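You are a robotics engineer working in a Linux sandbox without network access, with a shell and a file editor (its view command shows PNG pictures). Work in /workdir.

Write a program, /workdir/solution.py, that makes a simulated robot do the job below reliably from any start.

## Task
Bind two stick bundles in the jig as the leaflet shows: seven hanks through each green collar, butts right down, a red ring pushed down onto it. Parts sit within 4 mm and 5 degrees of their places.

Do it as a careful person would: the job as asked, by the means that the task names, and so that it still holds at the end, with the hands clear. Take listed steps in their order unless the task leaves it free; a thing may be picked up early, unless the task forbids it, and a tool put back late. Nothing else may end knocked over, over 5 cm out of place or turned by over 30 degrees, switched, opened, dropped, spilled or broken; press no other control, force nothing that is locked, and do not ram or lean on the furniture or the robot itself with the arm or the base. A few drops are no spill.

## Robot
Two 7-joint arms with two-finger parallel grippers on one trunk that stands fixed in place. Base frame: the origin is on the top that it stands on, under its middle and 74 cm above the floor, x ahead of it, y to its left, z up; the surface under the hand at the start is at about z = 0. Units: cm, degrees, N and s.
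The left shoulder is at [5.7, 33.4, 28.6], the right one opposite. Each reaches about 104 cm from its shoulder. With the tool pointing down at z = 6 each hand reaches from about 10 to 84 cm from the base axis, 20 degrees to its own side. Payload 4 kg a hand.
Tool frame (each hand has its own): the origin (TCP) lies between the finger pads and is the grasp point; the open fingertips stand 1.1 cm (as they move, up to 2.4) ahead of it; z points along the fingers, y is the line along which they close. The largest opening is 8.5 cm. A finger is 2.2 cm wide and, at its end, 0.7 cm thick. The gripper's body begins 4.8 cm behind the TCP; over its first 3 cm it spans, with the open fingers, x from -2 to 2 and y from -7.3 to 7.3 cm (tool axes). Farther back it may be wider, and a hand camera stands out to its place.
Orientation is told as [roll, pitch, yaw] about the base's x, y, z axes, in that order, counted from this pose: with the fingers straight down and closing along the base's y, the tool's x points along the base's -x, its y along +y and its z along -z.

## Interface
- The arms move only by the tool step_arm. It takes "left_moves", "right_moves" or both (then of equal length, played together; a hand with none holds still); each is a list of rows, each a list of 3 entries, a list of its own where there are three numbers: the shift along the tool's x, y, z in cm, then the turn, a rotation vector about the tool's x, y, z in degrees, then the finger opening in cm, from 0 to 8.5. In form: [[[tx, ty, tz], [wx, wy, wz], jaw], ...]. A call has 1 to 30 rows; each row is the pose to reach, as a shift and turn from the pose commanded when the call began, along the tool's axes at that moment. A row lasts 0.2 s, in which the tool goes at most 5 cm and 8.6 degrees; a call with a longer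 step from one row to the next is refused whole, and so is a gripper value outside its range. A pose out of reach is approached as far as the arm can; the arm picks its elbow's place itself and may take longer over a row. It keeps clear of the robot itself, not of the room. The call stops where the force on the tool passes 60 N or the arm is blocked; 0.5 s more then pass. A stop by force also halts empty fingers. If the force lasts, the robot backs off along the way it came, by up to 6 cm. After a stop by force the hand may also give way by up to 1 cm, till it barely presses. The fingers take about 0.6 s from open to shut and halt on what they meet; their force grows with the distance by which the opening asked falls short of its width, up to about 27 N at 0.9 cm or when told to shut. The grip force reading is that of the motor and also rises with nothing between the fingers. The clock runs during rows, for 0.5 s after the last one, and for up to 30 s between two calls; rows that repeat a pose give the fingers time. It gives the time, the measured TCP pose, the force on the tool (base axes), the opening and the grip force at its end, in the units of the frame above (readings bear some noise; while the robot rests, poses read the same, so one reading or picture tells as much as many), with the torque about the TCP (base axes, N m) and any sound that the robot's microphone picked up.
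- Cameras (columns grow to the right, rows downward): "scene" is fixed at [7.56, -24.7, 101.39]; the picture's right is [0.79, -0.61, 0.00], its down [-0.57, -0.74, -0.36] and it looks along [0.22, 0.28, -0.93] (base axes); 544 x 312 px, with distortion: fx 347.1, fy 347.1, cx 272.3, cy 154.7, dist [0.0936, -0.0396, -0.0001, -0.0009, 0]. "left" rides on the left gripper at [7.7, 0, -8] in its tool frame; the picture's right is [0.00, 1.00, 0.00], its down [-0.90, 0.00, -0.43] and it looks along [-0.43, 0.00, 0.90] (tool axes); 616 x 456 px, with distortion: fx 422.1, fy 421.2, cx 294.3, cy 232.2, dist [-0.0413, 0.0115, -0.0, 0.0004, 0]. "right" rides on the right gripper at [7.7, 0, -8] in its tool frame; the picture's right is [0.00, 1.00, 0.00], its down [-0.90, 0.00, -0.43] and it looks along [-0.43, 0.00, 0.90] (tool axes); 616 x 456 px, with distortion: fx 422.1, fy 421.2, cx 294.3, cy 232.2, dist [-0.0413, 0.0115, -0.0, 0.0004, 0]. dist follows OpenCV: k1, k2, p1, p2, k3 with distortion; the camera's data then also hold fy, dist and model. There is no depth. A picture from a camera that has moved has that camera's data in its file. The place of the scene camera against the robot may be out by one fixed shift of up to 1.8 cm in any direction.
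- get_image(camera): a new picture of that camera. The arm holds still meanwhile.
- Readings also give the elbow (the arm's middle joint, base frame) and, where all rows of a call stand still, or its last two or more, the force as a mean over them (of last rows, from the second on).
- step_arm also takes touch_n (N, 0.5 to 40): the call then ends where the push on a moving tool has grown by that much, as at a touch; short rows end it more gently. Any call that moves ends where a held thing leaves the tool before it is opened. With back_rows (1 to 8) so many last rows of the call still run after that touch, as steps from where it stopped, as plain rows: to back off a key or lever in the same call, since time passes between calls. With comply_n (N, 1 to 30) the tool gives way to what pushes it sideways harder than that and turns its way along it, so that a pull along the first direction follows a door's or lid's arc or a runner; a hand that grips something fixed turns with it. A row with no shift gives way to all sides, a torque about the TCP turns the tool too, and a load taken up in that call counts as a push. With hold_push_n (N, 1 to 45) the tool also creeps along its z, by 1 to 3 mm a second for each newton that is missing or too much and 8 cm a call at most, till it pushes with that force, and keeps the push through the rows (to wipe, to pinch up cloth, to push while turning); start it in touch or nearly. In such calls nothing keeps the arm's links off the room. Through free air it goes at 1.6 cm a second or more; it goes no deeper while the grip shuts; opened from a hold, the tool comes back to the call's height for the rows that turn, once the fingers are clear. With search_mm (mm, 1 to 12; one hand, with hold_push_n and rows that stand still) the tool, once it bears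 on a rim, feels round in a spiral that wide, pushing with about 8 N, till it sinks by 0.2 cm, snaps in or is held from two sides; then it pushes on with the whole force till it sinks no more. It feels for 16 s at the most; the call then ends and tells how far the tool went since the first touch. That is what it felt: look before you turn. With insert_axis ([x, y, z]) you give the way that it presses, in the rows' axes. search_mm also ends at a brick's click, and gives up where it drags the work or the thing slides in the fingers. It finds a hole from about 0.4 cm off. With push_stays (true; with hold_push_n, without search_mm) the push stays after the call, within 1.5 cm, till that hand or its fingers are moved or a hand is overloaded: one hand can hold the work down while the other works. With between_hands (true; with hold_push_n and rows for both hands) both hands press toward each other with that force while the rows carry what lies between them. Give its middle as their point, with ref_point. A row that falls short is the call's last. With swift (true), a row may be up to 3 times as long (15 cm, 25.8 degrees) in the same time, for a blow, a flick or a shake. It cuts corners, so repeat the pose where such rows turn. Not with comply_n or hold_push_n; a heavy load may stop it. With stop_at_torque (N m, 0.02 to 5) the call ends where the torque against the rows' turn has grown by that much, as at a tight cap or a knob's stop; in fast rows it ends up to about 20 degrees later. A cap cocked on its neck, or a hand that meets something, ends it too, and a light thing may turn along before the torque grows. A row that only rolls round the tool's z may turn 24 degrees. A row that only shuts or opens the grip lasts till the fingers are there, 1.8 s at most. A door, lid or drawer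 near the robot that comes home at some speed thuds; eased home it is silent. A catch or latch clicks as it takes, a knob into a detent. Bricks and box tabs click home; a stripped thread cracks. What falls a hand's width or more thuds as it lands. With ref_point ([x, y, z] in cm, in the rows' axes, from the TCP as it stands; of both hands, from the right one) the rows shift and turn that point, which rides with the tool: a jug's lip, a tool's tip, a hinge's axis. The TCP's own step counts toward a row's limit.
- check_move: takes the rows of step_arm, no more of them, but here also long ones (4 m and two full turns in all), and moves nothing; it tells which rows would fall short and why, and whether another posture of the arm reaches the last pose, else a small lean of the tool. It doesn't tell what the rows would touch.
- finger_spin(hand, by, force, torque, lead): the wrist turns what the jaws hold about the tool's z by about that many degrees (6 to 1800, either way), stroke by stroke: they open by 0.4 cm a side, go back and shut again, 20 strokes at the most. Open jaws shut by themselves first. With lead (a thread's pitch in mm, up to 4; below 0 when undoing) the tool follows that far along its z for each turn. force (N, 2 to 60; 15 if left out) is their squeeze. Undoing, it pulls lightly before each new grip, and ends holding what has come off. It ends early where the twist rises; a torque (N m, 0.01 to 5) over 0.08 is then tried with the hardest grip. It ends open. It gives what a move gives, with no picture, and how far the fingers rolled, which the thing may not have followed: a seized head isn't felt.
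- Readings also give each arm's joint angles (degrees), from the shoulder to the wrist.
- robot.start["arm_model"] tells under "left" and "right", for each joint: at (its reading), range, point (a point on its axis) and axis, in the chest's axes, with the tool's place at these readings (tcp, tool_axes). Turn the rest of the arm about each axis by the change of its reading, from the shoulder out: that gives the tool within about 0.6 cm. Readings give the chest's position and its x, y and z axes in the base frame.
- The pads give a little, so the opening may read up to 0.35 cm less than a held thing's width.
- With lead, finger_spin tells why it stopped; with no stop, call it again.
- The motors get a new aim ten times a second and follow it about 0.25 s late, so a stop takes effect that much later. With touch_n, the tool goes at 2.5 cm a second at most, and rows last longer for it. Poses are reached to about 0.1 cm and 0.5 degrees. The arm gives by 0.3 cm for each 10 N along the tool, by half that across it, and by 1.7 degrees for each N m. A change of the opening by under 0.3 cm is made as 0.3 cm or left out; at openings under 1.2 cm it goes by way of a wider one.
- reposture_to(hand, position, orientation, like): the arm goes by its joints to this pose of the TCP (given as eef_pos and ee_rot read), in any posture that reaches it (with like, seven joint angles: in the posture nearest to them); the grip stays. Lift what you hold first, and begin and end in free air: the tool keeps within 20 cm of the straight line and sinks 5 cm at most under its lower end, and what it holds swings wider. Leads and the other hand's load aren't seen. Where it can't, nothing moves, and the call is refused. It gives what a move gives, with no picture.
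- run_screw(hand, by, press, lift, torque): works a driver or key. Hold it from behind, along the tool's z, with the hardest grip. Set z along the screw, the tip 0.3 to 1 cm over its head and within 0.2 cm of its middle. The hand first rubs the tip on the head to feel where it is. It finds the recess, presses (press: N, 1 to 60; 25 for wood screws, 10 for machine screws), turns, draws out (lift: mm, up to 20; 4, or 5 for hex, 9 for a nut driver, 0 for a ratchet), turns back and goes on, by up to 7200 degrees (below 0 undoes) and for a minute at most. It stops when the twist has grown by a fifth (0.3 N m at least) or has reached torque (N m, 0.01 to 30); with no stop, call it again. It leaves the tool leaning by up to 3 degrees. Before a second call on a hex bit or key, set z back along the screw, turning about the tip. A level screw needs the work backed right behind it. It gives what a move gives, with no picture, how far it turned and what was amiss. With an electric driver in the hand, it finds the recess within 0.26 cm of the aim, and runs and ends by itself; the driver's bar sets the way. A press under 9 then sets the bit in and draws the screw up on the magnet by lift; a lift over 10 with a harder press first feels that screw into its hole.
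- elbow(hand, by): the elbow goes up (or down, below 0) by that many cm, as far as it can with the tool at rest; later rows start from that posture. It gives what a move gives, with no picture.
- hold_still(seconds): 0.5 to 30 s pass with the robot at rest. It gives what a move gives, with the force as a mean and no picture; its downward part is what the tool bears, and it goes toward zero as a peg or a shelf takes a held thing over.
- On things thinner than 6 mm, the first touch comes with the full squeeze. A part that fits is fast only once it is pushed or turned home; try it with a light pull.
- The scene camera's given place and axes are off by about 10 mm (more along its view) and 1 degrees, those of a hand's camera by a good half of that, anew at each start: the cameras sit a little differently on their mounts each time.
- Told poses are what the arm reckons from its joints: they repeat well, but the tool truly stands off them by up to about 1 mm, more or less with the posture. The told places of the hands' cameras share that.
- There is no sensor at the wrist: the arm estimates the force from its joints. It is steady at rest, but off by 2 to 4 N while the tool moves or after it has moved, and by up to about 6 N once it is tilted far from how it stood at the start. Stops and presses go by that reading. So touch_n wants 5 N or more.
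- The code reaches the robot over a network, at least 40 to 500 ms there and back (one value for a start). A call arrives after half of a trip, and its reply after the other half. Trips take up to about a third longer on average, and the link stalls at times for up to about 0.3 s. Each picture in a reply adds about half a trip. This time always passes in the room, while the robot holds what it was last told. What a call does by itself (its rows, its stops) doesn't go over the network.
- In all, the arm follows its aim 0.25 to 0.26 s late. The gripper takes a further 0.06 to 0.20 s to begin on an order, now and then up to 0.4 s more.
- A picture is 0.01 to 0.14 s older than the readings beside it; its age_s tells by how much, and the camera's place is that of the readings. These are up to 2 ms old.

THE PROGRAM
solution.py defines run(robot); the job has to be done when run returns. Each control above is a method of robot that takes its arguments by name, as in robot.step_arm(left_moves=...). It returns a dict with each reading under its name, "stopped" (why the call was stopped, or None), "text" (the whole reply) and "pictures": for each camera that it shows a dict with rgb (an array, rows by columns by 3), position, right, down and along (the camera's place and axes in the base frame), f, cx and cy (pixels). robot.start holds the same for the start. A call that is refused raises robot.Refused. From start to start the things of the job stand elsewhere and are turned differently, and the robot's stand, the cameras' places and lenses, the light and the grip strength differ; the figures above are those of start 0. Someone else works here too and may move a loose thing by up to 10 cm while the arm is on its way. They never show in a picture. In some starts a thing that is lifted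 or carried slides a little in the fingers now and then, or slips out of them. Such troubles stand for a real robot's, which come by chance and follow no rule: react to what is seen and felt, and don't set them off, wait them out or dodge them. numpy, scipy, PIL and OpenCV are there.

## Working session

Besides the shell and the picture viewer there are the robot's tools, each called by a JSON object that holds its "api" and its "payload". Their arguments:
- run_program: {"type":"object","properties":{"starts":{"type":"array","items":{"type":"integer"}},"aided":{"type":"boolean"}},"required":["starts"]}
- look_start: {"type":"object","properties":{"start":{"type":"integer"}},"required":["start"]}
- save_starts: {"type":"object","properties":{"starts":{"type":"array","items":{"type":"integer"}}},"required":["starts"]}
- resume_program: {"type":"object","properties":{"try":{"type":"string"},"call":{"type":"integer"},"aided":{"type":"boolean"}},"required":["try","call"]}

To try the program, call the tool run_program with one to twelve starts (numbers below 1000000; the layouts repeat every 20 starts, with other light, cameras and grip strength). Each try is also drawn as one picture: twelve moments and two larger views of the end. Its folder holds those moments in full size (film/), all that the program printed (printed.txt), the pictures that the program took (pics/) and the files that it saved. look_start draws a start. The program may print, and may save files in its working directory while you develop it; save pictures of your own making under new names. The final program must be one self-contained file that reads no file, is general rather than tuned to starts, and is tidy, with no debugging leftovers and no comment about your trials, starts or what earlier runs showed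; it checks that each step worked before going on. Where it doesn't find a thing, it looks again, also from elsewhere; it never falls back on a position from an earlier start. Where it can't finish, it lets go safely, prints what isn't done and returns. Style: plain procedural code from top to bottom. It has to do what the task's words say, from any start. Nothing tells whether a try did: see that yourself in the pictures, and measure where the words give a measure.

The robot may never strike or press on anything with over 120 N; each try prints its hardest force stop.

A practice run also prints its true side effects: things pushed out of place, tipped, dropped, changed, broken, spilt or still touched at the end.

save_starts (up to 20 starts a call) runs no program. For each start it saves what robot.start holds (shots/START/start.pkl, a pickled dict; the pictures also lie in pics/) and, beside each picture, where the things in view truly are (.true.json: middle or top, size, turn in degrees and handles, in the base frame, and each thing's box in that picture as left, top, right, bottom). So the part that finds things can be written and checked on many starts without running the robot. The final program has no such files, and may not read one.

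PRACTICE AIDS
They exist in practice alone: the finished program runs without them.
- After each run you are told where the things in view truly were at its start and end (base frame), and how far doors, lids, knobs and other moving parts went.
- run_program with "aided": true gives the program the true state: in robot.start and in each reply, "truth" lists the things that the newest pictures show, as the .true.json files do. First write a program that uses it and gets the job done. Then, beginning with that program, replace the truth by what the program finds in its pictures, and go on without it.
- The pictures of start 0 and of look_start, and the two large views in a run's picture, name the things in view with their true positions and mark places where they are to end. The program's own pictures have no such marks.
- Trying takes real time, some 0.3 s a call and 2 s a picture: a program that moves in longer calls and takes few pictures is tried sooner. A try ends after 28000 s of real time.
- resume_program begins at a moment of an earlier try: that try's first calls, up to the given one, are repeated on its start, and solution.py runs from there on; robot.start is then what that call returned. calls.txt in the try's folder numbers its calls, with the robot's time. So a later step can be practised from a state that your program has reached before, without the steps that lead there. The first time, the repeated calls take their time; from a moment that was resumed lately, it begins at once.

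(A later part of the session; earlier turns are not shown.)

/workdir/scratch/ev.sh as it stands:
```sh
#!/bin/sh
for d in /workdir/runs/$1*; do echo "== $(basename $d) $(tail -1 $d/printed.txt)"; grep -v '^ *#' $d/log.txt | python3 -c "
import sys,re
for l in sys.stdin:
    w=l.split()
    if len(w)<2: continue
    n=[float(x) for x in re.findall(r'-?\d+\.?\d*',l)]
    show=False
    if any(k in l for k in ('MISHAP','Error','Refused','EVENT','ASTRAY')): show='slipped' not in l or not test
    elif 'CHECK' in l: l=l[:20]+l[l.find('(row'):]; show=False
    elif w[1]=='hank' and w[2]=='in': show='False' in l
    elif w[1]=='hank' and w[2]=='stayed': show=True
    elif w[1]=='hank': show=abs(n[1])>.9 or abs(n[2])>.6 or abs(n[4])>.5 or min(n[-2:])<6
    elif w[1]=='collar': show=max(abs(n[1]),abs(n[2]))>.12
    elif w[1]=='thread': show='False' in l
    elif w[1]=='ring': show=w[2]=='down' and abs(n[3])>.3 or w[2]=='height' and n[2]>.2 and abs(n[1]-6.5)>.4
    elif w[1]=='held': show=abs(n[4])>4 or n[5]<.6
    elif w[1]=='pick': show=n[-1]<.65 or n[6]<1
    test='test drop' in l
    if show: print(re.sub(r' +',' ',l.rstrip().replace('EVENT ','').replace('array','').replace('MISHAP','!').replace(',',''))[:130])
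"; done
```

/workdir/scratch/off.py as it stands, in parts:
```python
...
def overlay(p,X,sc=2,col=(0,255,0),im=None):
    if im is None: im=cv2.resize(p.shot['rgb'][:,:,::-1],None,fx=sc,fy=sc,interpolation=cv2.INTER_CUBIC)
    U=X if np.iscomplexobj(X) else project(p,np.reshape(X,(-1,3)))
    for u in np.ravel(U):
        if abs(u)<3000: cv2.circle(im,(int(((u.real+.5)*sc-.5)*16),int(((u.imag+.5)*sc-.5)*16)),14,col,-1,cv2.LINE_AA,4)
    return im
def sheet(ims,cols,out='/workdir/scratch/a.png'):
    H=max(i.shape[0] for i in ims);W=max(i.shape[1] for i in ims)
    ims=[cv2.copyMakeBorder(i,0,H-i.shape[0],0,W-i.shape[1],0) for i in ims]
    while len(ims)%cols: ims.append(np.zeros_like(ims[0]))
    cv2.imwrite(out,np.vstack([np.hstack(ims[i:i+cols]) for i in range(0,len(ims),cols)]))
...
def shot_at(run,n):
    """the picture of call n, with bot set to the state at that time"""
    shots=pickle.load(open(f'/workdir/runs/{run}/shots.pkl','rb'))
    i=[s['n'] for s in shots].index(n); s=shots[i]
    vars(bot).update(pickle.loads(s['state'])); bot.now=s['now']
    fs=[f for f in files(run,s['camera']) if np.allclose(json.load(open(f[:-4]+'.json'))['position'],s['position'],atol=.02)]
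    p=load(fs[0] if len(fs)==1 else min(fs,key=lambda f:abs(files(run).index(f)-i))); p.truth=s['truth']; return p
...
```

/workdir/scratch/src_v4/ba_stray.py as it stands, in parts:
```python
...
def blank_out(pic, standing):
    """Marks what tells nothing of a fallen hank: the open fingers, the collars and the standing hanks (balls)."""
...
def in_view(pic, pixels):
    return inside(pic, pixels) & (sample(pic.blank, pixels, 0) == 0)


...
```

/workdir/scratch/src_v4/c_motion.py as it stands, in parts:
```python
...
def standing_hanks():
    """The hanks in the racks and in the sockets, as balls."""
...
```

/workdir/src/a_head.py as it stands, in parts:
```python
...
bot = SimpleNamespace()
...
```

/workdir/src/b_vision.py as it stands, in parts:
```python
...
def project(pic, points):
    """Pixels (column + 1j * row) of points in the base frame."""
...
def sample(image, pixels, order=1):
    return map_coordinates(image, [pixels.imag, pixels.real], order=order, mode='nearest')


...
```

{"api": "run_program", "payload": {"starts": [210,211,212,213,214,215,216,217,218,219]}}

```text
start 210: the program ran to its end; ended at 2627 s after 1509 calls; force stops 0; side effects: none; picture: runs/049_start210/film.png
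truly, at the start (base frame, cm): palm stick hank middle [42.6, 34.5, 13.3], turned -90.0 degrees; palm stick hank middle [42.6, 29.5, 13.3], turned -90.0 degrees; palm stick hank middle [42.6, 24.5, 13.3], turned -90.0 degrees; palm stick hank middle [42.6, 19.5, 13.3], turned -90.0 degrees; palm stick hank middle [37.6, 32.0, 13.3], turned -90.0 degrees; palm stick hank middle [37.6, 27.0, 13.3], turned -90.0 degrees; palm stick hank middle [37.6, 22.0, 13.3], turned -90.0 degrees; green raffia collar middle [27.4, 16.4, 1.4], turned 4.0 degrees; red raffia ring middle [24.8, 33.3, 0.8], turned 91.0 degrees; palm stick hank middle [42.6, -17.5, 13.3], turned -90.0 degrees; palm stick hank middle [42.6, -22.5, 13.3], turned -90.0 degrees; palm stick hank middle [42.6, -27.5, 13.3], turned -90.0 degrees; palm stick hank middle [42.6, -32.5, 13.3], turned -90.0 degrees; palm stick hank middle [37.6, -20.0, 13.3], turned -90.0 degrees; palm stick hank middle [37.6, -25.0, 13.3], turned -90.0 degrees; palm stick hank middle [37.6, -30.0, 13.3], turned -90.0 degrees
truly, at the end (base frame, cm): palm stick hank middle [42.6, 34.5, 13.3], turned -90.0 degrees; palm stick hank middle [42.6, 29.5, 13.3], turned -90.0 degrees; palm stick hank middle [42.6, 24.5, 13.3], turned -90.0 degrees; palm stick hank middle [34.5, 8.0, 13.7], turned -90.0 degrees; palm stick hank middle [37.6, 32.0, 13.3], turned -90.0 degrees; palm stick hank middle [37.6, 27.0, 13.3], turned -90.0 degrees; palm stick hank middle [37.6, 22.0, 13.3], turned -90.0 degrees; green raffia collar middle [34.5, 8.0, 4.8], turned -11.0 degrees; red raffia ring middle [24.8, 33.3, 0.8], turned 91.0 degrees; palm stick hank middle [34.5, -6.0, 13.7], turned -90.0 degrees; palm stick hank middle [35.8, -6.7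, 13.7], turned -90.0 degrees; palm stick hank middle [34.3, -7.8, 13.7], turned -90.0 degrees; palm stick hank middle [33.3, -5.4, 13.7], turned -90.0 degrees; palm stick hank middle [35.7, -5.3, 13.7], turned -90.0 degrees; palm stick hank middle [34.5, -4.7, 13.7], turned -90.0 degrees; palm stick hank middle [36.4, -30.3, 13.3], turned -90.0 degrees
Stopped: a fallen hank could not be found.
Not done on the left: 0 collar, 6 hanks, 1 ring.
Not done on the right: 0 collar, 1 hanks, 1 ring.

start 211: the program ran to its end; ended at 922 s after 445 calls; force stops 0; side effects: none; picture: runs/049_start211/film.png
truly, at the start (base frame, cm): palm stick hank middle [42.6, 34.5, 13.3], turned -90.0 degrees; palm stick hank middle [42.6, 29.5, 13.3], turned -90.0 degrees; palm stick hank middle [42.6, 24.5, 13.3], turned -90.0 degrees; palm stick hank middle [42.6, 19.5, 13.3], turned -90.0 degrees; palm stick hank middle [37.6, 32.0, 13.3], turned -90.0 degrees; palm stick hank middle [37.6, 27.0, 13.3], turned -90.0 degrees; palm stick hank middle [37.6, 22.0, 13.3], turned -90.0 degrees; green raffia collar middle [25.9, 19.6, 1.4], turned 148.0 degrees; red raffia ring middle [17.6, 23.3, 0.8], turned 8.0 degrees; palm stick hank middle [42.6, -17.5, 13.3], turned -90.0 degrees; palm stick hank middle [42.6, -22.5, 13.3], turned -90.0 degrees; palm stick hank middle [42.6, -27.5, 13.3], turned -90.0 degrees; palm stick hank middle [42.6, -32.5, 13.3], turned -90.0 degrees; palm stick hank middle [37.6, -20.0, 13.3], turned -90.0 degrees; palm stick hank middle [37.6, -25.0, 13.3], turned -90.0 degrees; palm stick hank middle [37.6, -30.0, 13.3], turned -90.0 degrees
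truly, at the end (base frame, cm): palm stick hank middle [33.4, 8.7, 13.7], turned -90.0 degrees; palm stick hank middle [34.5, 9.4, 13.7], turned -90.0 degrees; palm stick hank middle [35.7, 8.7, 13.7], turned -90.0 degrees; palm stick hank middle [34.5, 8.0, 13.7], turned -90.0 degrees; palm stick hank middle [33.3, 7.3, 13.7], turned -88.0 degrees; palm stick hank middle [35.7, 7.3, 13.7], turned -90.0 degrees; green raffia collar middle [34.4, 8.0, 4.8], turned 145.0 degrees; red raffia ring middle [34.6, 8.0, 7.0], turned -92.0 degrees; palm stick hank middle [34.5, -6.0, 13.7], turned -90.0 degrees; palm stick hank middle [35.7, -6.7, 13.7], turned -90.0 degrees; palm stick hank middle [33.4, -6.6, 13.7], turned -90.0 degrees; palm stick hank middle [35.6, -5.3, 13.7], turned -90.0 degrees; palm stick hank middle [34.5, -4.6, 13.7], turned -90.0 degrees; palm stick hank middle [33.3, -5.3, 13.7], turned -90.0 degrees; green raffia collar middle [34.5, -6.0, 4.8], turned -150.0 degrees; red raffia ring middle [34.5, -6.0, 7.0], turned -30.0 degrees
Both bundles are bound.

start 212: the program ran to its end; ended at 950 s after 439 calls; force stops 0; side effects: none; picture: runs/049_start212/film.png
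truly, at the start (base frame, cm): palm stick hank middle [37.6, 29.5, 13.3], turned -90.0 degrees; palm stick hank middle [37.6, 24.5, 13.3], turned -90.0 degrees; palm stick hank middle [37.6, 19.5, 13.3], turned -90.0 degrees; palm stick hank middle [37.6, 14.5, 13.3], turned -90.0 degrees; palm stick hank middle [32.6, 27.0, 13.3], turned -90.0 degrees; palm stick hank middle [32.6, 22.0, 13.3], turned -90.0 degrees; palm stick hank middle [32.6, 17.0, 13.3], turned -90.0 degrees; green raffia collar middle [18.8, 5.8, 1.4], turned -14.0 degrees; red raffia ring middle [23.2, 16.0, 0.8], turned 104.0 degrees; palm stick hank middle [37.6, -22.5, 13.3], turned -90.0 degrees; palm stick hank middle [37.6, -27.5, 13.3], turned -90.0 degrees; palm stick hank middle [37.6, -32.5, 13.3], turned -90.0 degrees; palm stick hank middle [37.6, -37.5, 13.3], turned -90.0 degrees; palm stick hank middle [32.6, -25.0, 13.3], turned -90.0 degrees; palm stick hank middle [32.6, -30.0, 13.3], turned -90.0 degrees; palm stick hank middle [32.6, -35.0, 13.3], turned -90.0 degrees
truly, at the end (base frame, cm): palm stick hank middle [28.3, 3.7, 13.7], turned -90.0 degrees; palm stick hank middle [29.5, 4.3, 13.7], turned -90.0 degrees; palm stick hank middle [30.8, 3.7, 13.7], turned -90.0 degrees; palm stick hank middle [29.5, 3.0, 13.7], turned -90.0 degrees; palm stick hank middle [28.3, 2.3, 13.7], turned -90.0 degrees; palm stick hank middle [29.5, 1.6, 13.7], turned -90.0 degrees; palm stick hank middle [30.5, 2.3, 13.7], turned -90.0 degrees; green raffia collar middle [29.5, 3.0, 4.8], turned 15.0 degrees; red raffia ring middle [29.5, 3.0, 7.0], turned 30.0 degrees; palm stick hank middle [29.5, -11.0, 13.7], turned -90.0 degrees; palm stick hank middle [30.8, -11.7, 13.7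], turned -90.0 degrees; palm stick hank middle [29.4, -12.4, 13.7], turned -91.0 degrees; palm stick hank middle [28.3, -11.7, 13.7], turned -90.0 degrees; palm stick hank middle [30.8, -10.3, 13.7], turned -90.0 degrees; palm stick hank middle [29.5, -9.6, 13.7], turned -90.0 degrees; palm stick hank middle [28.4, -10.3, 13.7], turned -90.0 degrees
Both bundles are bound.

start 213: the program ran to its end; ended at 813 s after 443 calls; force stops 0; side effects: none; picture: runs/049_start213/film.png
truly, at the start (base frame, cm): palm stick hank middle [42.6, 24.5, 13.3], turned -90.0 degrees; palm stick hank middle [42.6, 19.5, 13.3], turned -90.0 degrees; palm stick hank middle [42.6, 14.5, 13.3], turned -90.0 degrees; palm stick hank middle [42.6, 9.5, 13.3], turned -90.0 degrees; palm stick hank middle [37.6, 22.0, 13.3], turned -90.0 degrees; palm stick hank middle [37.6, 17.0, 13.3], turned -90.0 degrees; palm stick hank middle [37.6, 12.0, 13.3], turned -90.0 degrees; green raffia collar middle [14.8, -3.5, 1.4], turned -100.0 degrees; red raffia ring middle [13.7, 17.3, 0.8], turned 157.0 degrees; palm stick hank middle [42.6, -27.5, 13.3], turned -90.0 degrees; palm stick hank middle [42.6, -32.5, 13.3], turned -90.0 degrees; palm stick hank middle [42.6, -37.5, 13.3], turned -90.0 degrees; palm stick hank middle [42.6, -42.5, 13.3], turned -90.0 degrees; palm stick hank middle [37.6, -30.0, 13.3], turned -90.0 degrees; palm stick hank middle [37.6, -35.0, 13.3], turned -90.0 degrees; palm stick hank middle [37.6, -40.0, 13.3], turned -90.0 degrees
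truly, at the end (base frame, cm): palm stick hank middle [33.2, -1.3, 13.7], turned -90.0 degrees; palm stick hank middle [34.5, -0.6, 13.7], turned -91.0 degrees; palm stick hank middle [35.6, -1.3, 13.7], turned -90.0 degrees; palm stick hank middle [34.5, -2.0, 13.7], turned -90.0 degrees; palm stick hank middle [33.4, -2.6, 13.7], turned -90.0 degrees; palm stick hank middle [34.5, -3.3, 13.7], turned -90.0 degrees; palm stick hank middle [35.7, -2.6, 13.7], turned -90.0 degrees; green raffia collar middle [34.5, -1.9, 4.8], turned -127.0 degrees; red raffia ring middle [34.5, -2.0, 7.0], turned 30.0 degrees; palm stick hank middle [34.5, -16.0, 13.7], turned -90.0 degrees; palm stick hank middle [35.8, -16.6, 13.7], turned -88.0 degrees; palm stick hank middle [34.5, -17.4, 13.7], turned -90.0 degrees; palm stick hank middle [33.2, -16.6, 13.7], turned -89.0 degrees; palm stick hank middle [35.6, -15.3, 13.7], turned -89.0 degrees; palm stick hank middle [34.6, -14.6, 13.7], turned -90.0 degrees; palm stick hank middle [33.3, -15.3, 13.7], turned -90.0 degrees
Both bundles are bound.

start 214: the program ran to its end; ended at 1236 s after 527 calls; force stops 0; side effects: none; picture: runs/049_start214/film.png
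truly, at the start (base frame, cm): palm stick hank middle [42.6, 34.5, 13.3], turned -90.0 degrees; palm stick hank middle [42.6, 29.5, 13.3], turned -90.0 degrees; palm stick hank middle [42.6, 24.5, 13.3], turned -90.0 degrees; palm stick hank middle [42.6, 19.5, 13.3], turned -90.0 degrees; palm stick hank middle [37.6, 32.0, 13.3], turned -90.0 degrees; palm stick hank middle [37.6, 27.0, 13.3], turned -90.0 degrees; palm stick hank middle [37.6, 22.0, 13.3], turned -90.0 degrees; green raffia collar middle [14.1, 10.4, 1.4], turned 4.0 degrees; red raffia ring middle [20.1, 29.0, 0.8], turned -149.0 degrees; palm stick hank middle [42.6, -17.5, 13.3], turned -90.0 degrees; palm stick hank middle [42.6, -22.5, 13.3], turned -90.0 degrees; palm stick hank middle [42.6, -27.5, 13.3], turned -90.0 degrees; palm stick hank middle [42.6, -32.5, 13.3], turned -90.0 degrees; palm stick hank middle [37.6, -20.0, 13.3], turned -90.0 degrees; palm stick hank middle [37.6, -25.0, 13.3], turned -90.0 degrees; palm stick hank middle [37.6, -30.0, 13.3], turned -90.0 degrees
truly, at the end (base frame, cm): palm stick hank middle [33.4, 8.7, 13.7], turned -90.0 degrees; palm stick hank middle [34.5, 9.4, 13.7], turned -90.0 degrees; palm stick hank middle [35.6, 8.7, 13.7], turned -90.0 degrees; palm stick hank middle [34.5, 8.0, 13.7], turned -90.0 degrees; palm stick hank middle [33.3, 7.2, 13.7], turned -89.0 degrees; palm stick hank middle [34.5, 6.6, 13.7], turned -90.0 degrees; palm stick hank middle [35.6, 7.3, 13.7], turned -90.0 degrees; green raffia collar middle [34.5, 8.0, 4.8], turned 1.0 degrees; red raffia ring middle [34.5, 8.0, 7.0], turned -59.0 degrees; palm stick hank middle [34.5, -6.0, 13.7], turned -89.0 degrees; palm stick hank middle [35.6, -6.7, 13.7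], turned -90.0 degrees; palm stick hank middle [34.5, -7.3, 13.7], turned -88.0 degrees; palm stick hank middle [33.2, -6.6, 13.7], turned -91.0 degrees; palm stick hank middle [35.8, -5.3, 13.7], turned 96.0 degrees; palm stick hank middle [34.4, -4.6, 13.7], turned -90.0 degrees; palm stick hank middle [33.4, -5.4, 13.7], turned -90.0 degrees
Both bundles are bound.

start 215: the program ran to its end; ended at 867 s after 451 calls; force stops 0; side effects: none; picture: runs/049_start215/film.png
truly, at the start (base frame, cm): palm stick hank middle [42.6, 24.5, 13.3], turned -90.0 degrees; palm stick hank middle [42.6, 19.5, 13.3], turned -90.0 degrees; palm stick hank middle [42.6, 14.5, 13.3], turned -90.0 degrees; palm stick hank middle [42.6, 9.5, 13.3], turned -90.0 degrees; palm stick hank middle [37.6, 22.0, 13.3], turned -90.0 degrees; palm stick hank middle [37.6, 17.0, 13.3], turned -90.0 degrees; palm stick hank middle [37.6, 12.0, 13.3], turned -90.0 degrees; green raffia collar middle [21.8, -5.6, 1.4], turned 129.0 degrees; red raffia ring middle [18.8, 11.7, 0.8], turned -30.0 degrees; palm stick hank middle [42.6, -27.5, 13.3], turned -90.0 degrees; palm stick hank middle [42.6, -32.5, 13.3], turned -90.0 degrees; palm stick hank middle [42.6, -37.5, 13.3], turned -90.0 degrees; palm stick hank middle [42.6, -42.5, 13.3], turned -90.0 degrees; palm stick hank middle [37.6, -30.0, 13.3], turned -90.0 degrees; palm stick hank middle [37.6, -35.0, 13.3], turned -90.0 degrees; palm stick hank middle [37.6, -40.0, 13.3], turned -90.0 degrees
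truly, at the end (base frame, cm): palm stick hank middle [33.0, -1.2, 13.7], turned -88.0 degrees; palm stick hank middle [34.5, -0.3, 13.7], turned -90.0 degrees; palm stick hank middle [35.7, -1.3, 13.7], turned -90.0 degrees; palm stick hank middle [34.6, -2.0, 13.7], turned -90.0 degrees; palm stick hank middle [33.0, -2.6, 13.7], turned -90.0 degrees; palm stick hank middle [34.2, -3.1, 13.7], turned -90.0 degrees; palm stick hank middle [35.6, -2.7, 13.7], turned -90.0 degrees; green raffia collar middle [34.4, -2.0, 4.8], turned 128.0 degrees; red raffia ring middle [34.4, -1.9, 7.0], turned -138.0 degrees; palm stick hank middle [34.5, -16.0, 13.7], turned -90.0 degrees; palm stick hank middle [35.7, -16.7, 13.7], turned -89.0 degrees; palm stick hank middle [34.6, -17.4, 13.7], turned -88.0 degrees; palm stick hank middle [33.3, -16.7, 13.7], turned -84.0 degrees; palm stick hank middle [35.7, -15.3, 13.7], turned -90.0 degrees; palm stick hank middle [34.5, -14.6, 13.7], turned -90.0 degrees; palm stick hank middle [33.2, -15.3, 13.7], turned -90.0 degrees
Both bundles are bound.

start 216: the program ran to its end; ended at 1163 s after 547 calls; force stops 0; side effects: none; picture: runs/049_start216/film.png
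truly, at the start (base frame, cm): palm stick hank middle [42.6, 24.5, 13.3], turned -90.0 degrees; palm stick hank middle [42.6, 19.5, 13.3], turned -90.0 degrees; palm stick hank middle [42.6, 14.5, 13.3], turned -90.0 degrees; palm stick hank middle [42.6, 9.5, 13.3], turned -90.0 degrees; palm stick hank middle [37.6, 22.0, 13.3], turned -90.0 degrees; palm stick hank middle [37.6, 17.0, 13.3], turned -90.0 degrees; palm stick hank middle [37.6, 12.0, 13.3], turned -90.0 degrees; green raffia collar middle [25.9, 8.9, 1.4], turned -56.0 degrees; red raffia ring middle [20.2, 19.3, 0.8], turned -44.0 degrees; palm stick hank middle [42.6, -27.5, 13.3], turned -90.0 degrees; palm stick hank middle [42.6, -32.5, 13.3], turned -90.0 degrees; palm stick hank middle [42.6, -37.5, 13.3], turned -90.0 degrees; palm stick hank middle [42.6, -42.5, 13.3], turned -90.0 degrees; palm stick hank middle [37.6, -30.0, 13.3], turned -90.0 degrees; palm stick hank middle [37.6, -35.0, 13.3], turned -90.0 degrees; palm stick hank middle [37.6, -40.0, 13.3], turned -90.0 degrees
truly, at the end (base frame, cm): palm stick hank middle [33.4, -1.2, 13.7], turned -90.0 degrees; palm stick hank middle [34.5, -0.7, 13.7], turned -90.0 degrees; palm stick hank middle [35.7, -1.3, 13.7], turned -90.0 degrees; palm stick hank middle [34.5, -2.0, 13.7], turned -90.0 degrees; palm stick hank middle [33.2, -2.7, 13.7], turned -90.0 degrees; palm stick hank middle [34.5, -3.3, 13.7], turned -90.0 degrees; palm stick hank middle [35.6, -2.6, 13.7], turned -90.0 degrees; green raffia collar middle [34.5, -2.0, 4.8], turned -60.0 degrees; red raffia ring middle [34.5, -1.9, 7.0], turned -44.0 degrees; palm stick hank middle [34.5, -16.0, 13.7], turned -90.0 degrees; palm stick hank middle [35.8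, -16.6, 13.7], turned -90.0 degrees; palm stick hank middle [34.4, -17.3, 13.7], turned -90.0 degrees; palm stick hank middle [33.2, -16.7, 13.7], turned 54.0 degrees; palm stick hank middle [35.7, -15.3, 13.7], turned -90.0 degrees; palm stick hank middle [34.5, -14.6, 13.7], turned -90.0 degrees; palm stick hank middle [33.3, -15.3, 13.7], turned -90.0 degrees
Both bundles are bound.

start 217: the program ran to its end; ended at 949 s after 443 calls; force stops 0; side effects: none; picture: runs/049_start217/film.png
truly, at the start (base frame, cm): palm stick hank middle [42.6, 44.5, 13.3], turned -90.0 degrees; palm stick hank middle [42.6, 39.5, 13.3], turned -90.0 degrees; palm stick hank middle [42.6, 34.5, 13.3], turned -90.0 degrees; palm stick hank middle [42.6, 29.5, 13.3], turned -90.0 degrees; palm stick hank middle [37.6, 42.0, 13.3], turned -90.0 degrees; palm stick hank middle [37.6, 37.0, 13.3], turned -90.0 degrees; palm stick hank middle [37.6, 32.0, 13.3], turned -90.0 degrees; green raffia collar middle [23.4, 9.0, 1.4], turned -109.0 degrees; red raffia ring middle [25.4, 28.6, 0.8], turned -130.0 degrees; palm stick hank middle [42.6, -7.5, 13.3], turned -90.0 degrees; palm stick hank middle [42.6, -12.5, 13.3], turned -90.0 degrees; palm stick hank middle [42.6, -17.5, 13.3], turned -90.0 degrees; palm stick hank middle [42.6, -22.5, 13.3], turned -90.0 degrees; palm stick hank middle [37.6, -10.0, 13.3], turned -90.0 degrees; palm stick hank middle [37.6, -15.0, 13.3], turned -90.0 degrees; palm stick hank middle [37.6, -20.0, 13.3], turned -90.0 degrees
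truly, at the end (base frame, cm): palm stick hank middle [33.4, 18.7, 13.7], turned -90.0 degrees; palm stick hank middle [34.5, 19.4, 13.7], turned -90.0 degrees; palm stick hank middle [35.6, 18.7, 13.7], turned -90.0 degrees; palm stick hank middle [34.5, 18.0, 13.7], turned -90.0 degrees; palm stick hank middle [33.3, 17.3, 13.7], turned -90.0 degrees; palm stick hank middle [34.5, 16.7, 13.7], turned -90.0 degrees; palm stick hank middle [35.7, 17.3, 13.7], turned -90.0 degrees; green raffia collar middle [34.5, 18.0, 4.8], turned -108.0 degrees; red raffia ring middle [34.5, 18.0, 7.0], turned 141.0 degrees; palm stick hank middle [34.5, 4.0, 13.7], turned -90.0 degrees; palm stick hank middle [35.6, 3.3, 13.7], turned -90.0 degrees; palm stick hank middle [34.4, 2.6, 13.7], turned -90.0 degrees; palm stick hank middle [33.3, 3.3, 13.7], turned -90.0 degrees; palm stick hank middle [35.7, 4.7, 13.7], turned -90.0 degrees; palm stick hank middle [34.5, 5.4, 13.7], turned -90.0 degrees; palm stick hank middle [33.2, 4.7, 13.7], turned -90.0 degrees
Both bundles are bound.

start 218: the program ran to its end; ended at 889 s after 457 calls; force stops 0; side effects: none; picture: runs/049_start218/film.png
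truly, at the start (base frame, cm): palm stick hank middle [42.6, 44.5, 13.3], turned -90.0 degrees; palm stick hank middle [42.6, 39.5, 13.3], turned -90.0 degrees; palm stick hank middle [42.6, 34.5, 13.3], turned -90.0 degrees; palm stick hank middle [42.6, 29.5, 13.3], turned -90.0 degrees; palm stick hank middle [37.6, 42.0, 13.3], turned -90.0 degrees; palm stick hank middle [37.6, 37.0, 13.3], turned -90.0 degrees; palm stick hank middle [37.6, 32.0, 13.3], turned -90.0 degrees; green raffia collar middle [23.3, 23.9, 1.4], turned 73.0 degrees; red raffia ring middle [27.1, 32.1, 0.8], turned 15.0 degrees; palm stick hank middle [42.6, -7.5, 13.3], turned -90.0 degrees; palm stick hank middle [42.6, -12.5, 13.3], turned -90.0 degrees; palm stick hank middle [42.6, -17.5, 13.3], turned -90.0 degrees; palm stick hank middle [42.6, -22.5, 13.3], turned -90.0 degrees; palm stick hank middle [37.6, -10.0, 13.3], turned -90.0 degrees; palm stick hank middle [37.6, -15.0, 13.3], turned -90.0 degrees; palm stick hank middle [37.6, -20.0, 13.3], turned -90.0 degrees
truly, at the end (base frame, cm): palm stick hank middle [33.3, 18.7, 13.7], turned -90.0 degrees; palm stick hank middle [34.5, 19.4, 13.7], turned -90.0 degrees; palm stick hank middle [35.7, 18.7, 13.7], turned -87.0 degrees; palm stick hank middle [34.5, 18.0, 13.7], turned -90.0 degrees; palm stick hank middle [33.4, 17.3, 13.7], turned -90.0 degrees; palm stick hank middle [34.5, 16.6, 13.7], turned -90.0 degrees; palm stick hank middle [35.8, 17.3, 13.7], turned -86.0 degrees; green raffia collar middle [34.5, 18.0, 4.8], turned 42.0 degrees; red raffia ring middle [34.5, 18.0, 7.0], turned -60.0 degrees; palm stick hank middle [34.5, 4.0, 13.7], turned -90.0 degrees; palm stick hank middle [35.6, 3.3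, 13.7], turned -90.0 degrees; palm stick hank middle [34.5, 2.6, 13.7], turned -90.0 degrees; palm stick hank middle [33.3, 3.3, 13.7], turned -90.0 degrees; palm stick hank middle [35.8, 4.7, 13.7], turned -96.0 degrees; palm stick hank middle [34.5, 5.5, 13.7], turned -89.0 degrees; palm stick hank middle [33.2, 4.6, 13.7], turned -91.0 degrees
Both bundles are bound.

start 219: the program ran to its end; ended at 872 s after 444 calls; force stops 0; side effects: none; picture: runs/049_start219/film.png
truly, at the start (base frame, cm): palm stick hank middle [42.6, 34.5, 13.3], turned -90.0 degrees; palm stick hank middle [42.6, 29.5, 13.3], turned -90.0 degrees; palm stick hank middle [42.6, 24.5, 13.3], turned -90.0 degrees; palm stick hank middle [42.6, 19.5, 13.3], turned -90.0 degrees; palm stick hank middle [37.6, 32.0, 13.3], turned -90.0 degrees; palm stick hank middle [37.6, 27.0, 13.3], turned -90.0 degrees; palm stick hank middle [37.6, 22.0, 13.3], turned -90.0 degrees; green raffia collar middle [24.4, 16.9, 1.4], turned 82.0 degrees; red raffia ring middle [16.8, 24.3, 0.8], turned -130.0 degrees; palm stick hank middle [42.6, -17.5, 13.3], turned -90.0 degrees; palm stick hank middle [42.6, -22.5, 13.3], turned -90.0 degrees; palm stick hank middle [42.6, -27.5, 13.3], turned -90.0 degrees; palm stick hank middle [42.6, -32.5, 13.3], turned -90.0 degrees; palm stick hank middle [37.6, -20.0, 13.3], turned -90.0 degrees; palm stick hank middle [37.6, -25.0, 13.3], turned -90.0 degrees; palm stick hank middle [37.6, -30.0, 13.3], turned -90.0 degrees
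truly, at the end (base frame, cm): palm stick hank middle [33.2, 8.7, 13.7], turned -90.0 degrees; palm stick hank middle [34.5, 9.4, 13.7], turned -89.0 degrees; palm stick hank middle [35.7, 8.8, 13.7], turned -90.0 degrees; palm stick hank middle [34.5, 8.0, 13.7], turned -90.0 degrees; palm stick hank middle [33.3, 7.3, 13.7], turned -91.0 degrees; palm stick hank middle [34.5, 6.6, 13.7], turned -90.0 degrees; palm stick hank middle [35.7, 7.3, 13.7], turned -90.0 degrees; green raffia collar middle [34.5, 8.0, 4.8], turned 83.0 degrees; red raffia ring middle [34.5, 8.0, 7.0], turned 1.0 degrees; palm stick hank middle [34.5, -6.0, 13.7], turned -90.0 degrees; palm stick hank middle [35.8, -6.7, 13.7], turned -90.0 degrees; palm stick hank middle [35.6, -5.3, 13.7], turned -90.0 degrees; palm stick hank middle [34.6, -4.6, 13.7], turned -90.0 degrees; palm stick hank middle [33.5, -5.3, 13.7], turned -90.0 degrees; green raffia collar middle [34.4, -6.0, 4.8], turned -101.0 degrees; red raffia ring middle [34.5, -6.0, 7.0], turned -46.0 degrees
Both bundles are bound.
```

```bash
cd /workdir; sh scratch/ev.sh 049
```

```text
== 049_start210 Not done on the right: 0 collar, 1 hanks, 1 ring.
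 345.6 ! add_hank right the part slipped out of the fingers
 393.3 found None
 691.7 found None
 691.7 ! add_hank right a fallen hank could not be found
 960.5 found None
 960.5 ! add_hank right a fallen hank could not be found
1243.4 found None
1243.4 ! add_hank right a fallen hank could not be found
1527.1 found None
1527.1 ! add_hank right a fallen hank could not be found
1806.1 found None
1806.1 ! add_hank right a fallen hank could not be found
2080.9 found None
2080.9 ! add_hank right a fallen hank could not be found
2353.1 found None
2353.1 ! add_hank right a fallen hank could not be found
2623.6 found None
2623.6 ! add_hank right a fallen hank could not be found
== 049_start211 Both bundles are bound.
 192.1 collar [-0.01 -0.16 0. ] 0.84
 860.7 held ring [-0.88 0.02 1.61] 4.08 0.97
== 049_start212 Both bundles are bound.
== 049_start213 Both bundles are bound.
 154.7 held collar [ 0.22 -0. 1.83] -5.94 0.95
== 049_start214 Both bundles are bound.
 307.3 ! add_hank right the part slipped out of the fingers
 366.0 found (([ 4.19 -2.24 4.67]) ([ 0.94 -0.31 -0.15]))
 428.0 hank [ 0.01 0.62 -0.06 0.26] [ 0.04 -0. 0. ] [32.7 21.68 23.02]
 467.2 hank [-0.13 0.73 -0.16 -0.08] [-0.03 0. -0. ] [32.54 18.08 22.49]
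1159.1 held ring [-0.61 -0.09 1.47] 5.71 0.97
1169.1 thread 0.4 120 False [ 0.2 -0.34 -0.21] [1.9 0.8 2.5]
1170.7 held ring [-0.86 -0.09 1.77] 4.44 0.94
== 049_start215 Both bundles are bound.
 153.5 held collar [0.19 0.16 1.7 ] -5.55 0.96
 161.3 held collar [-0.01 0.13 2.08] -7.29 0.95
 787.5 held ring [-0.7 -0.01 1.49] 5.98 0.93
 796.8 thread 0.4 120 False [ 0.02 -0.09 -1.19] [-3.1 0.1 1.2]
 798.2 held ring [-1.05 0.04 1.72] -147.11 1.0
 827.6 ring down [0.01 0.1 1.32] True
 834.9 ASTRAY right 1.19
== 049_start216 Both bundles are bound.
 403.1 ! add_hank right the part slipped out of the fingers
 451.9 found (([28.02 11.01 0.5 ]) ([-0.04 -1. 0.02]))
 509.7 ! add_hank right the part slipped out of the fingers
 552.3 found (([9.97 4.11 0.56]) ([ 0.66 -0.75 0.02]))
1106.1 held ring [-0.75 0.14 1.35] 5.07 0.94
== 049_start217 Both bundles are bound.
 736.5 thread 0.4 120 False [ 0.22 0.33 -0.06] [-0.2 -2.4 -0.4]
== 049_start218 Both bundles are bound.
 188.5 held collar [ 0.23 -0.11 2.09] 4.05 1.0
 197.2 held collar [ 0.24 -0.1 2.17] 5.23 0.97
 830.1 held ring [-0.67 0.21 1.41] 5.64 0.9
 853.1 ring down [-0.02 0.03 0.37] True
== 049_start219 Both bundles are bound.
 814.5 thread 0.4 120 False [ 0.2 -0.26 0.08] [-0.1 0.7 2.3]
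```

```bash
cd /workdir; cat src/ba_stray.py; grep -v 'refine' runs/049_start210/log.txt | awk '/MISHAP/{print; exit} {a[NR%9]=$0} END{for(i=1;i<=9;i++)print a[(NR+i-1)%9]}' | cut -c1-90,140-230; grep -v 'refine\|step\|repo' runs/049_start210/log.txt | awk '/MISHAP/{f=1} f' | head -30 | cut -c1-150
```

```text
# ---------------------------------------------------------------- a hank that has fallen

def blank_out(pic, standing):
    """Marks what tells nothing of a fallen hank: the open fingers, the collars and the standing hanks (balls)."""
    rows, columns = pic.red.shape
    pic.blank = cv2.dilate(band_mask(pic, 'collar'), np.ones((5, 5), np.uint8))
    pic.blank[int(0.64 * rows):, abs(np.arange(columns) - pic.shot['cx']) > 0.2 * columns] = 1
    eye, axes = camera(pic)
    centres, radii = standing[:, :3], standing[:, 3]
    for pixel, depth, radius in zip(project(pic, centres), (centres - eye) @ axes[:, 2], radii):
        cv2.circle(pic.blank, (int(pixel.real), int(pixel.imag)), int(radius * pic.shot['f'] / max(depth, 5)), 1, -1)


def in_view(pic, pixels):
    return inside(pic, pixels) & (sample(pic.blank, pixels, 0) == 0)


def straw_cloud(pics, spot):
    """Points round the spot that show as thin straw from every side."""
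    grid = np.mgrid[-36:36:0.5, -36:36:0.5].reshape(2, -1).T + spot[:2]
    cloud = []
    for z in np.arange(HANK_R, 30, 0.6):
        points, votes = np.column_stack([grid, np.full(len(grid), z)]), np.zeros((2, len(grid)))
        for pic in pics:
            size = int(pic.shot['f'] / max(pic.origin[2] - z, 12)) * 2 + 1
            thin = cv2.morphologyEx(pic.straw, cv2.MORPH_TOPHAT, np.ones((size, size), np.uint8))
            pixels = project(pic, points)
            shown, found = in_view(pic, pixels), sample(thin, pixels, 0) > 0.14
            votes += [shown & found, shown & ~found]
            alive = votes[1] <= len(pics) // 5
            points, votes = points[alive], votes[:, alive]
        cloud.append(points[votes[0] >= 3 + votes[1]])
    return np.concatenate(cloud)


def strip(pics, point, direction, marks):
    """How far a strip as wide as a hank stands out from both its sides, per picture and mark along a line."""
    points, contrast = point + marks[:, None] * direction, []
    for pic in pics:
        across = np.cross(point - camera(pic)[0], direction)
        offsets = np.outer([-0.3, 0, 0.3, -0.9, 0.9], across / np.linalg.norm(across))
        pixels = project(pic, points + offsets[:, None])
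        values = sample(pic.straw, pixels)
        contrast.append(np.ma.array(values[:3].mean(0) - values[3:].max(0), mask=~in_view(pic, pixels[1])))
    return np.ma.array(contrast)


def straight_runs(cloud):
    """Lines (point, direction) through the longest straight runs of a cloud."""
    dice = np.random.default_rng(0)
    for _ in range(6):
        if len(cloud) < 20:
            return
        best = (0, None)
        for a, b in cloud[dice.integers(len(cloud), size=(500, 2))]:
            if 5 < np.linalg.norm(b - a) < HANK_LENGTH:
                direction = (b - a) / np.linalg.norm(b - a)
                near = np.linalg.norm(np.cross(cloud - a, direction), axis=1) < 0.7
                length = len(np.unique(((cloud[near] - a) @ direction).round())) + near.sum() / 100
                if length > best[0]:
                    best = (length, near)
        if best[0] < 9:
            return
        point = cloud[best[1]].mean(0)
        direction = np.linalg.svd(cloud[best[1]] - point, full_matrices=False)[2][0]
        yield point, direction
        cloud = cloud[np.linalg.norm(np.cross(cloud - point, direction), axis=1) > 1.6]


def fit_run(pics, point, direction):
    """Fits a hank's length of a line to the pictures. Returns its middle, direction and quality."""
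    half = np.arange(-12, 12.1, 0.5)

    def quality(middle, way):
        shown = np.tanh(strip(pics, middle, way, half) / 0.15).clip(0)
        return np.mean(shown.sum(0).filled(0) / np.maximum(shown.count(0), 2))

    for _ in range(2):
        point = max((point + t * direction for t in np.arange(-12, 12.1, 0.5)), key=lambda p: quality(p, direction))
        sideways = np.linalg.svd(direction[None])[2][1:]

        def line(v):
            way = direction + v[2:] @ sideways / 12
            return point + v[:2] @ sideways, way / np.linalg.norm(way)

        fit = minimize(lambda v: -quality(*line(v)), np.zeros(4), method='Nelder-Mead',
                       options={'initial_simplex': 0.5 * np.eye(5, 4), 'xatol': 0.02})
        point, direction = line(fit.x)
    shown = np.tanh(strip(pics, point, direction, half) / 0.15).clip(0)
    return point, direction, np.mean((shown.sum(0).filled(0) - 1.5).clip(0) / (np.maximum(shown.count(0), 3) - 1.5))


def hank_ends(pics, middle, direction):
    """The top of the hank along a line and its direction to the butt, and how well its ends and ties show."""
    marks = np.arange(-20, 20, 0.05)
    contrast, straw = strip(pics, middle, direction, marks), []
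    for pic in pics:
        toward = np.cross(direction, np.cross(camera(pic)[0] - middle, direction))
        surface = middle + marks[:, None] * direction + HANK_R * toward / np.linalg.norm(toward)
        straw.append(sample(pic.yellow, project(pic, surface)))
    rise, dip = (np.tanh(np.ma.array(slope, mask=contrast.mask).mean(0).filled(0)) for slope in (
        gaussian_filter1d(contrast.data.clip(0, 0.4), 6, order=1) / 0.015,
        gaussian_filter1d(straw, 5, order=2) / 0.002))

    def score(centre, sign):
        butt, *ties, top = centre + sign * (HANK_LENGTH / 2 - np.array([0, *TIES, HANK_LENGTH]))
        ends = sign * (0.5 * np.interp(top, marks, rise) - np.interp(butt, marks, rise))
        return np.interp(ties, marks, dip).sum() + ends - 0.02 * centre ** 2

    signs = (-1, 1) if abs(direction[2]) < 0.4 else (-np.sign(direction[2]),)
    centre, sign = max(product(np.arange(-6, 6, 0.05), signs), key=lambda pair: score(*pair))
    note('ends', centre, score(centre, sign), max(score(c, -sign) for c in np.arange(-6, 6, 0.05)))
    return middle + (centre - sign * HANK_LENGTH / 2) * direction, sign * direction, score(centre, sign)


def find_hank(pics, spot):
    """The fallen hank that the pictures show best round a spot, as (top, direction to the butt, quality), or None."""
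    runs = [fit_run(pics, *line) for line in straight_runs(straw_cloud(pics, spot))]
    note('runs', *[f'{np.round(m, 1)} {np.round(d, 2)} {q:.2f}' for m, d, q in runs if q > 0.15])
    for middle, direction, quality in sorted(runs, key=lambda run: -run[2]):
        if quality > 0.25 and -2 < middle[2] - abs(direction[2]) * HANK_LENGTH / 2 < 9:
            top, down, marks = hank_ends(pics, middle, direction)
            if marks > 0.75:
                return top, down, quality
    return None
 345.6 MISHAP add_hank right the part slipped out of the fingers
       #194 step right t333.6 [34.58, -7.02, 28.93] [0.0, 0.3, -90.1] F[0.0, 0.3, 1.1] w2. 
       #195 step right t334.8 [34.58, -7.02, 28.92] [0.0, 0.3, -90.1] F[0.0, 0.4, 1.1] w0.
       #196 step right t335.8 [34.56, -7.05, 31.17] [0.1, 0.3, -90.1] F[0.3, -1.2, -1.7] w  
       # state 196 add_hank ('right',)
       #197 step right t337.0 [34.56, -7.03, 31.16] [0.1, 0.3, -90.1] F[0.1, -1.1, -1.5] w]  
       #198 step right t339.8 [37.04, -29.75, 30.05] [0.1, 0.3, -90.1] F[0.0, -0.1, 0.1] w]  
       #199 step right t343.1 [36.97, -29.85, 25.25] [0.1, 0.3, -90.1] F[-0.9, 0.0, 0.9] w]  
       #200 step right t344.3 [36.97, -29.85, 25.25] [0.1, 0.3, -90.1] F[-1.0, 0.1, 1.0] w]  
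       #201 step right t345.6 [37.0, -29.88, 32.08] [0.2, 0.3, -90.1] F[-0.8, -0.3, 0.3] w stopped in row 4 (right hand): the held thing left the tool; the commanded pose is now the
 345.6 MISHAP add_hank right the part slipped out of the fingers
       #209 pic right
       #212 pic right
       #215 pic right
       #218 pic right
       #221 pic right
 364.1 runs
       #224 pic right
       #227 pic right
       #230 pic right
       #233 pic right
 374.9 runs
 374.9 level (array([33.95, -6.09,  1.43]), array([0., 0., 1.]), np.float64(0.3126208897485493)) tilted (array([34.47, -5.96,  4.32]), array([0.67, 0.
 374.9 band collar [34.36 -5.84  1.  ] 6 [33.95 -6.09  1.43] [0. 0. 1.] 0.31
 374.9 level (array([34.57,  7.91,  5.23]), array([0., 0., 1.]), np.float64(0.4017857142857143)) tilted (array([34.58,  7.95,  4.94]), array([-0.11, -
 374.9 band collar [34.7   6.38  3.5 ] 3 [34.57  7.91  5.23] [0. 0. 1.] 0.4
 374.9 band ring [ 26.1 -28.7   1. ] 9 [ 25.94 -28.66   0.71] [0. 0. 1.] 0.96
 393.3 EVENT found None
       #246 pic right
 415.0 hank [ 0.06  0.15 -0.1   0.  ] [ 0.03 -0.    0.  ] [20.87 17.77 25.41]
 423.3 hank in right 150 [ 0.06  0.   24.55] [-0.01 -0.05  4.25] True [0.3, -0.1, 2.1]
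       # state 251 add_hank ('right',)
       #255 pic right
       #258 pic right
       #261 pic right
       #264 pic right
       #267 pic right
 439.7 runs
       #270 pic right
       #273 pic right
```

```bash
cd /workdir; grep -v 'refine' runs/049_start215/log.txt | awk '/^ 787.5 held/{f=1} f' | head -26 | cut -c1-140; grep straighten runs/049_start215/log.txt
```

```text
 787.5 held ring [-0.7  -0.01  1.49] 5.98 0.93
       #423 step right t789.0 [35.17, -16.95, 30.1] [0.2, 68.0, -59.7] F[-2.6, -0.8, 0.9] w4.9 q[-26  34 -22 103 -39  92 140] e[ 27 -44  63]
       #424 step right t790.0 [34.36, -15.84, 29.66] [0.4, 52.9, -59.5] F[-1.5, -1.3, 2.3] w4.9 q[-22  24 -22 105 -36  85 134] e[ 22 -40  67
       #425 step right t796.8 [35.06, -17.05, 27.16] [0.7, 60.2, -59.5] F[-3.1, 0.1, 1.2] w4.79 q[-25  32 -21 105 -36  85 140] e[ 26 -43  64
 796.8 thread 0.4 120 False [ 0.02 -0.09 -1.19] [-3.1, 0.1, 1.2]
       #426 step right t798.2 [35.13, -17.19, 30.87] [0.4, 68.5, -59.4] F[-2.2, 1.1, -0.4] w4.79 q[-27  34 -23 102 -39  93 139] e[ 27 -44  6
       #427 pic right
 798.2 held ring [-1.05  0.04  1.72] -147.11 1.0
       #428 step right t803.3 [35.09, -17.15, 30.83] [0.3, -78.9, -60.2] F[0.0, -1.9, 0.0] w4.79 q[ 60  39 -18 105  52 111  21] e[ 20 -10  6
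       #429 step right t807.3 [32.65, -14.64, 27.48] [63.6, -73.9, -122.2] F[-0.5, -0.9, -0.6] w4.79 q[ 74  45  -4 105  48 106   6] e[15 -5 
       #430 step right t814.0 [33.92, -14.32, 25.07] [44.2, -75.1, -103.2] F[1.2, -0.8, -0.1] w4.79 q[ 72  46  -5 104  48 103   9] e[16 -5 5
       #431 step right t818.6 [33.44, -14.38, 23.34] [1.2, -78.6, -61.2] F[-0.6, 1.3, 0.5] w4.79 q[ 70  48  -8 103  47 103  17] e[17 -4 57] 
       #432 step right t825.7 [33.48, -14.34, 7.61] [1.5, -79.1, -61.5] F[0.5, -3.2, 6.3] w4.79 q[71 69 -6 98 48 92  6] e[19  4 44]  
 825.7 thread 0.4 195 True [ -0.02   0.08 -18.69] [0.5, -3.2, 6.3]
       #433 step right t827.6 [33.51, -14.32, 7.62] [2.8, -79.1, -62.8] F[0.4, -2.4, 2.2] w4.75 q[71 69 -6 98 48 92  6] e[19  4 44] stopped 
 827.6 ring down [0.01 0.1  1.32] True
       #434 step right t829.2 [33.61, -14.96, 7.51] [-1.5, -79.0, -60.0] F[4.5, -11.4, -0.4] w8.42 q[70 69 -6 98 47 92  6] e[20  4 44]  
       #435 step right t834.9 [40.46, -26.21, 34.35] [0.3, 62.5, -59.7] F[-3.7, 0.5, 1.8] w8.53 q[-15  34   8  85 -40 114 145] e[ 29 -40  63
 834.9 ASTRAY right 1.19
       #436 step right t835.7 [40.38, -26.19, 33.99] [-0.6, 62.1, -60.4] F[-3.6, 1.0, 2.4] w8.53 q[-16  34   6  85 -39 113 144] e[ 28 -40  6
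       #437 step right t837.5 [40.31, -26.11, 14.16] [-0.6, 62.2, -60.4] F[-3.1, 0.3, 3.1] w8.53 q[-18  52   2  94 -36  90 159] e[ 37 -44  5
       #438 pic right
 837.5 ring height 6.55 0.97
       # state 438 straighten ('right',)
       #439 step right t839.8 [40.34, -26.1, 36.94] [-0.6, 61.9, -60.4] F[-4.0, 0.1, 1.4] w8.53 q[-22  32  -5  82 -38 114 137] e[ 26 -42  64
       #440 repo right t842.5 [37.98, -41.99, 44.05] [-0.1, 0.1, -89.9] F[0.3, 0.8, -0.5] w8.53 q[-16   3   0  79   0  98 106] e[  8 -34  71
       # state 359 straighten ('left',)
 665.1 straighten 3.24 [-1.3, -0.1, 0.2] 0.1
 674.6 straighten 2.99 [-1.5, -0.8, -1.0] 0.1
       # state 438 straighten ('right',)
 851.1 straighten 3.24 [-1.4, 0.5, 1.3] 0.1
 860.5 straighten 2.99 [0.3, 0.7, 1.2] 0.0
```

```bash
cd /workdir; cat > scratch/t.py <<'E'
import sys; sys.path.insert(0,'/workdir/scratch')
from off import *
pics=[shot_at('049_start210',n) for n in (255,258,261,264,267,270)]
ims=[]
for p in pics:
    blank_out(p,standing_hanks())
    X=np.linspace([37,-29.85,4],[35.8,-30.75,25.8],8); u=project(p,X).mean(); x0,y0=int(np.clip(u.real-110,0,396)),int(np.clip(u.imag-110,0,236))
    im=overlay(p,X,2)[2*y0:2*y0+440,2*x0:2*x0+440]
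    size=int(p.shot['f']/max(p.origin[2]-15,12))*2+1
    thin=cv2.morphologyEx(p.straw,cv2.MORPH_TOPHAT,np.ones((size,size),np.uint8))
    print(sample(thin,project(p,X),0).round(2), in_view(p,project(p,X)).astype(int))
    t=cv2.resize(np.uint8(np.clip(thin*600,0,255)),None,fx=2,fy=2)[2*y0:2*y0+440,2*x0:2*x0+440]
    ims.append(cv2.resize(np.vstack([im,cv2.cvtColor(t,8)]),None,fx=.7,fy=.7,interpolation=cv2.INTER_AREA))
sheet(ims,6); print(bot.strays, bot.holes)
E
python3 scratch/t.py; grep -n -A22 '^def prepare' src/b_vision.py
```

```text
[0.03 0.08 0.12 0.08 0.12 0.12 0.08 0.04] [1 1 1 1 1 1 1 1]
[0.25 0.24 0.31 0.26 0.19 0.19 0.29 0.13] [1 1 1 1 1 1 1 1]
[0.09 0.17 0.19 0.14 0.15 0.11 0.08 0.09] [1 1 1 1 1 1 1 1]
[0.07 0.1  0.15 0.12 0.1  0.08 0.05 0.01] [1 1 1 1 1 1 1 0]
[0.06 0.16 0.18 0.15 0.18 0.14 0.09 0.01] [1 1 1 1 0 0 0 0]
[0.11 0.09 0.14 0.12 0.16 0.11 0.07 0.1 ] [1 1 1 1 1 1 1 1]
{'left': [], 'right': [array([ 36.99, -29.91,  32.  ])]} {'left': [1, 2, 3, 4, 5, 6], 'right': []}
5:def prepare(shot, hand):
6-    """A picture with its camera and the measures of colour and edges that the finders use."""
7-    rgb = shot['rgb'].astype(np.float32)
8-    log = np.log(cv2.GaussianBlur(rgb, (0, 0), 0.7) + 12)
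9-    slope = cv2.Sobel(log, -1, 1, 0, scale=1 / 8) + 1j * cv2.Sobel(log, -1, 0, 1, scale=1 / 8)
10-    square = (slope ** 2).sum(2)
11-    red = log @ np.float32([1, -2, 1])
12-    return SimpleNamespace(
13-        hand=hand, shot=shot, log=log, red=red - np.median(red), yellow=log @ np.float32([0.5, 0.5, -1]),
14-        straw=cv2.GaussianBlur(log @ np.float32([-0.75, 2.5, -1.5]), (0, 0), 1.0),
15-        edges=square / (abs(square) + 0.002), origin=np.array(shot['position'], float),
16-        axes=np.column_stack([shot['right'], shot['down'], shot['along']]))
17-
18-
19-def camera(pic):
20-    """The true place and axes of a picture's camera."""
21-    mount = bot.mount[pic.hand]
22-    return pic.origin + pic.axes @ mount[:3], pic.axes @ Rotation.from_rotvec(mount[3:], degrees=True).as_matrix()
23-
24-
25-def project(pic, points):
26-    """Pixels (column + 1j * row) of points in the base frame."""
27-    eye, axes = camera(pic)
```

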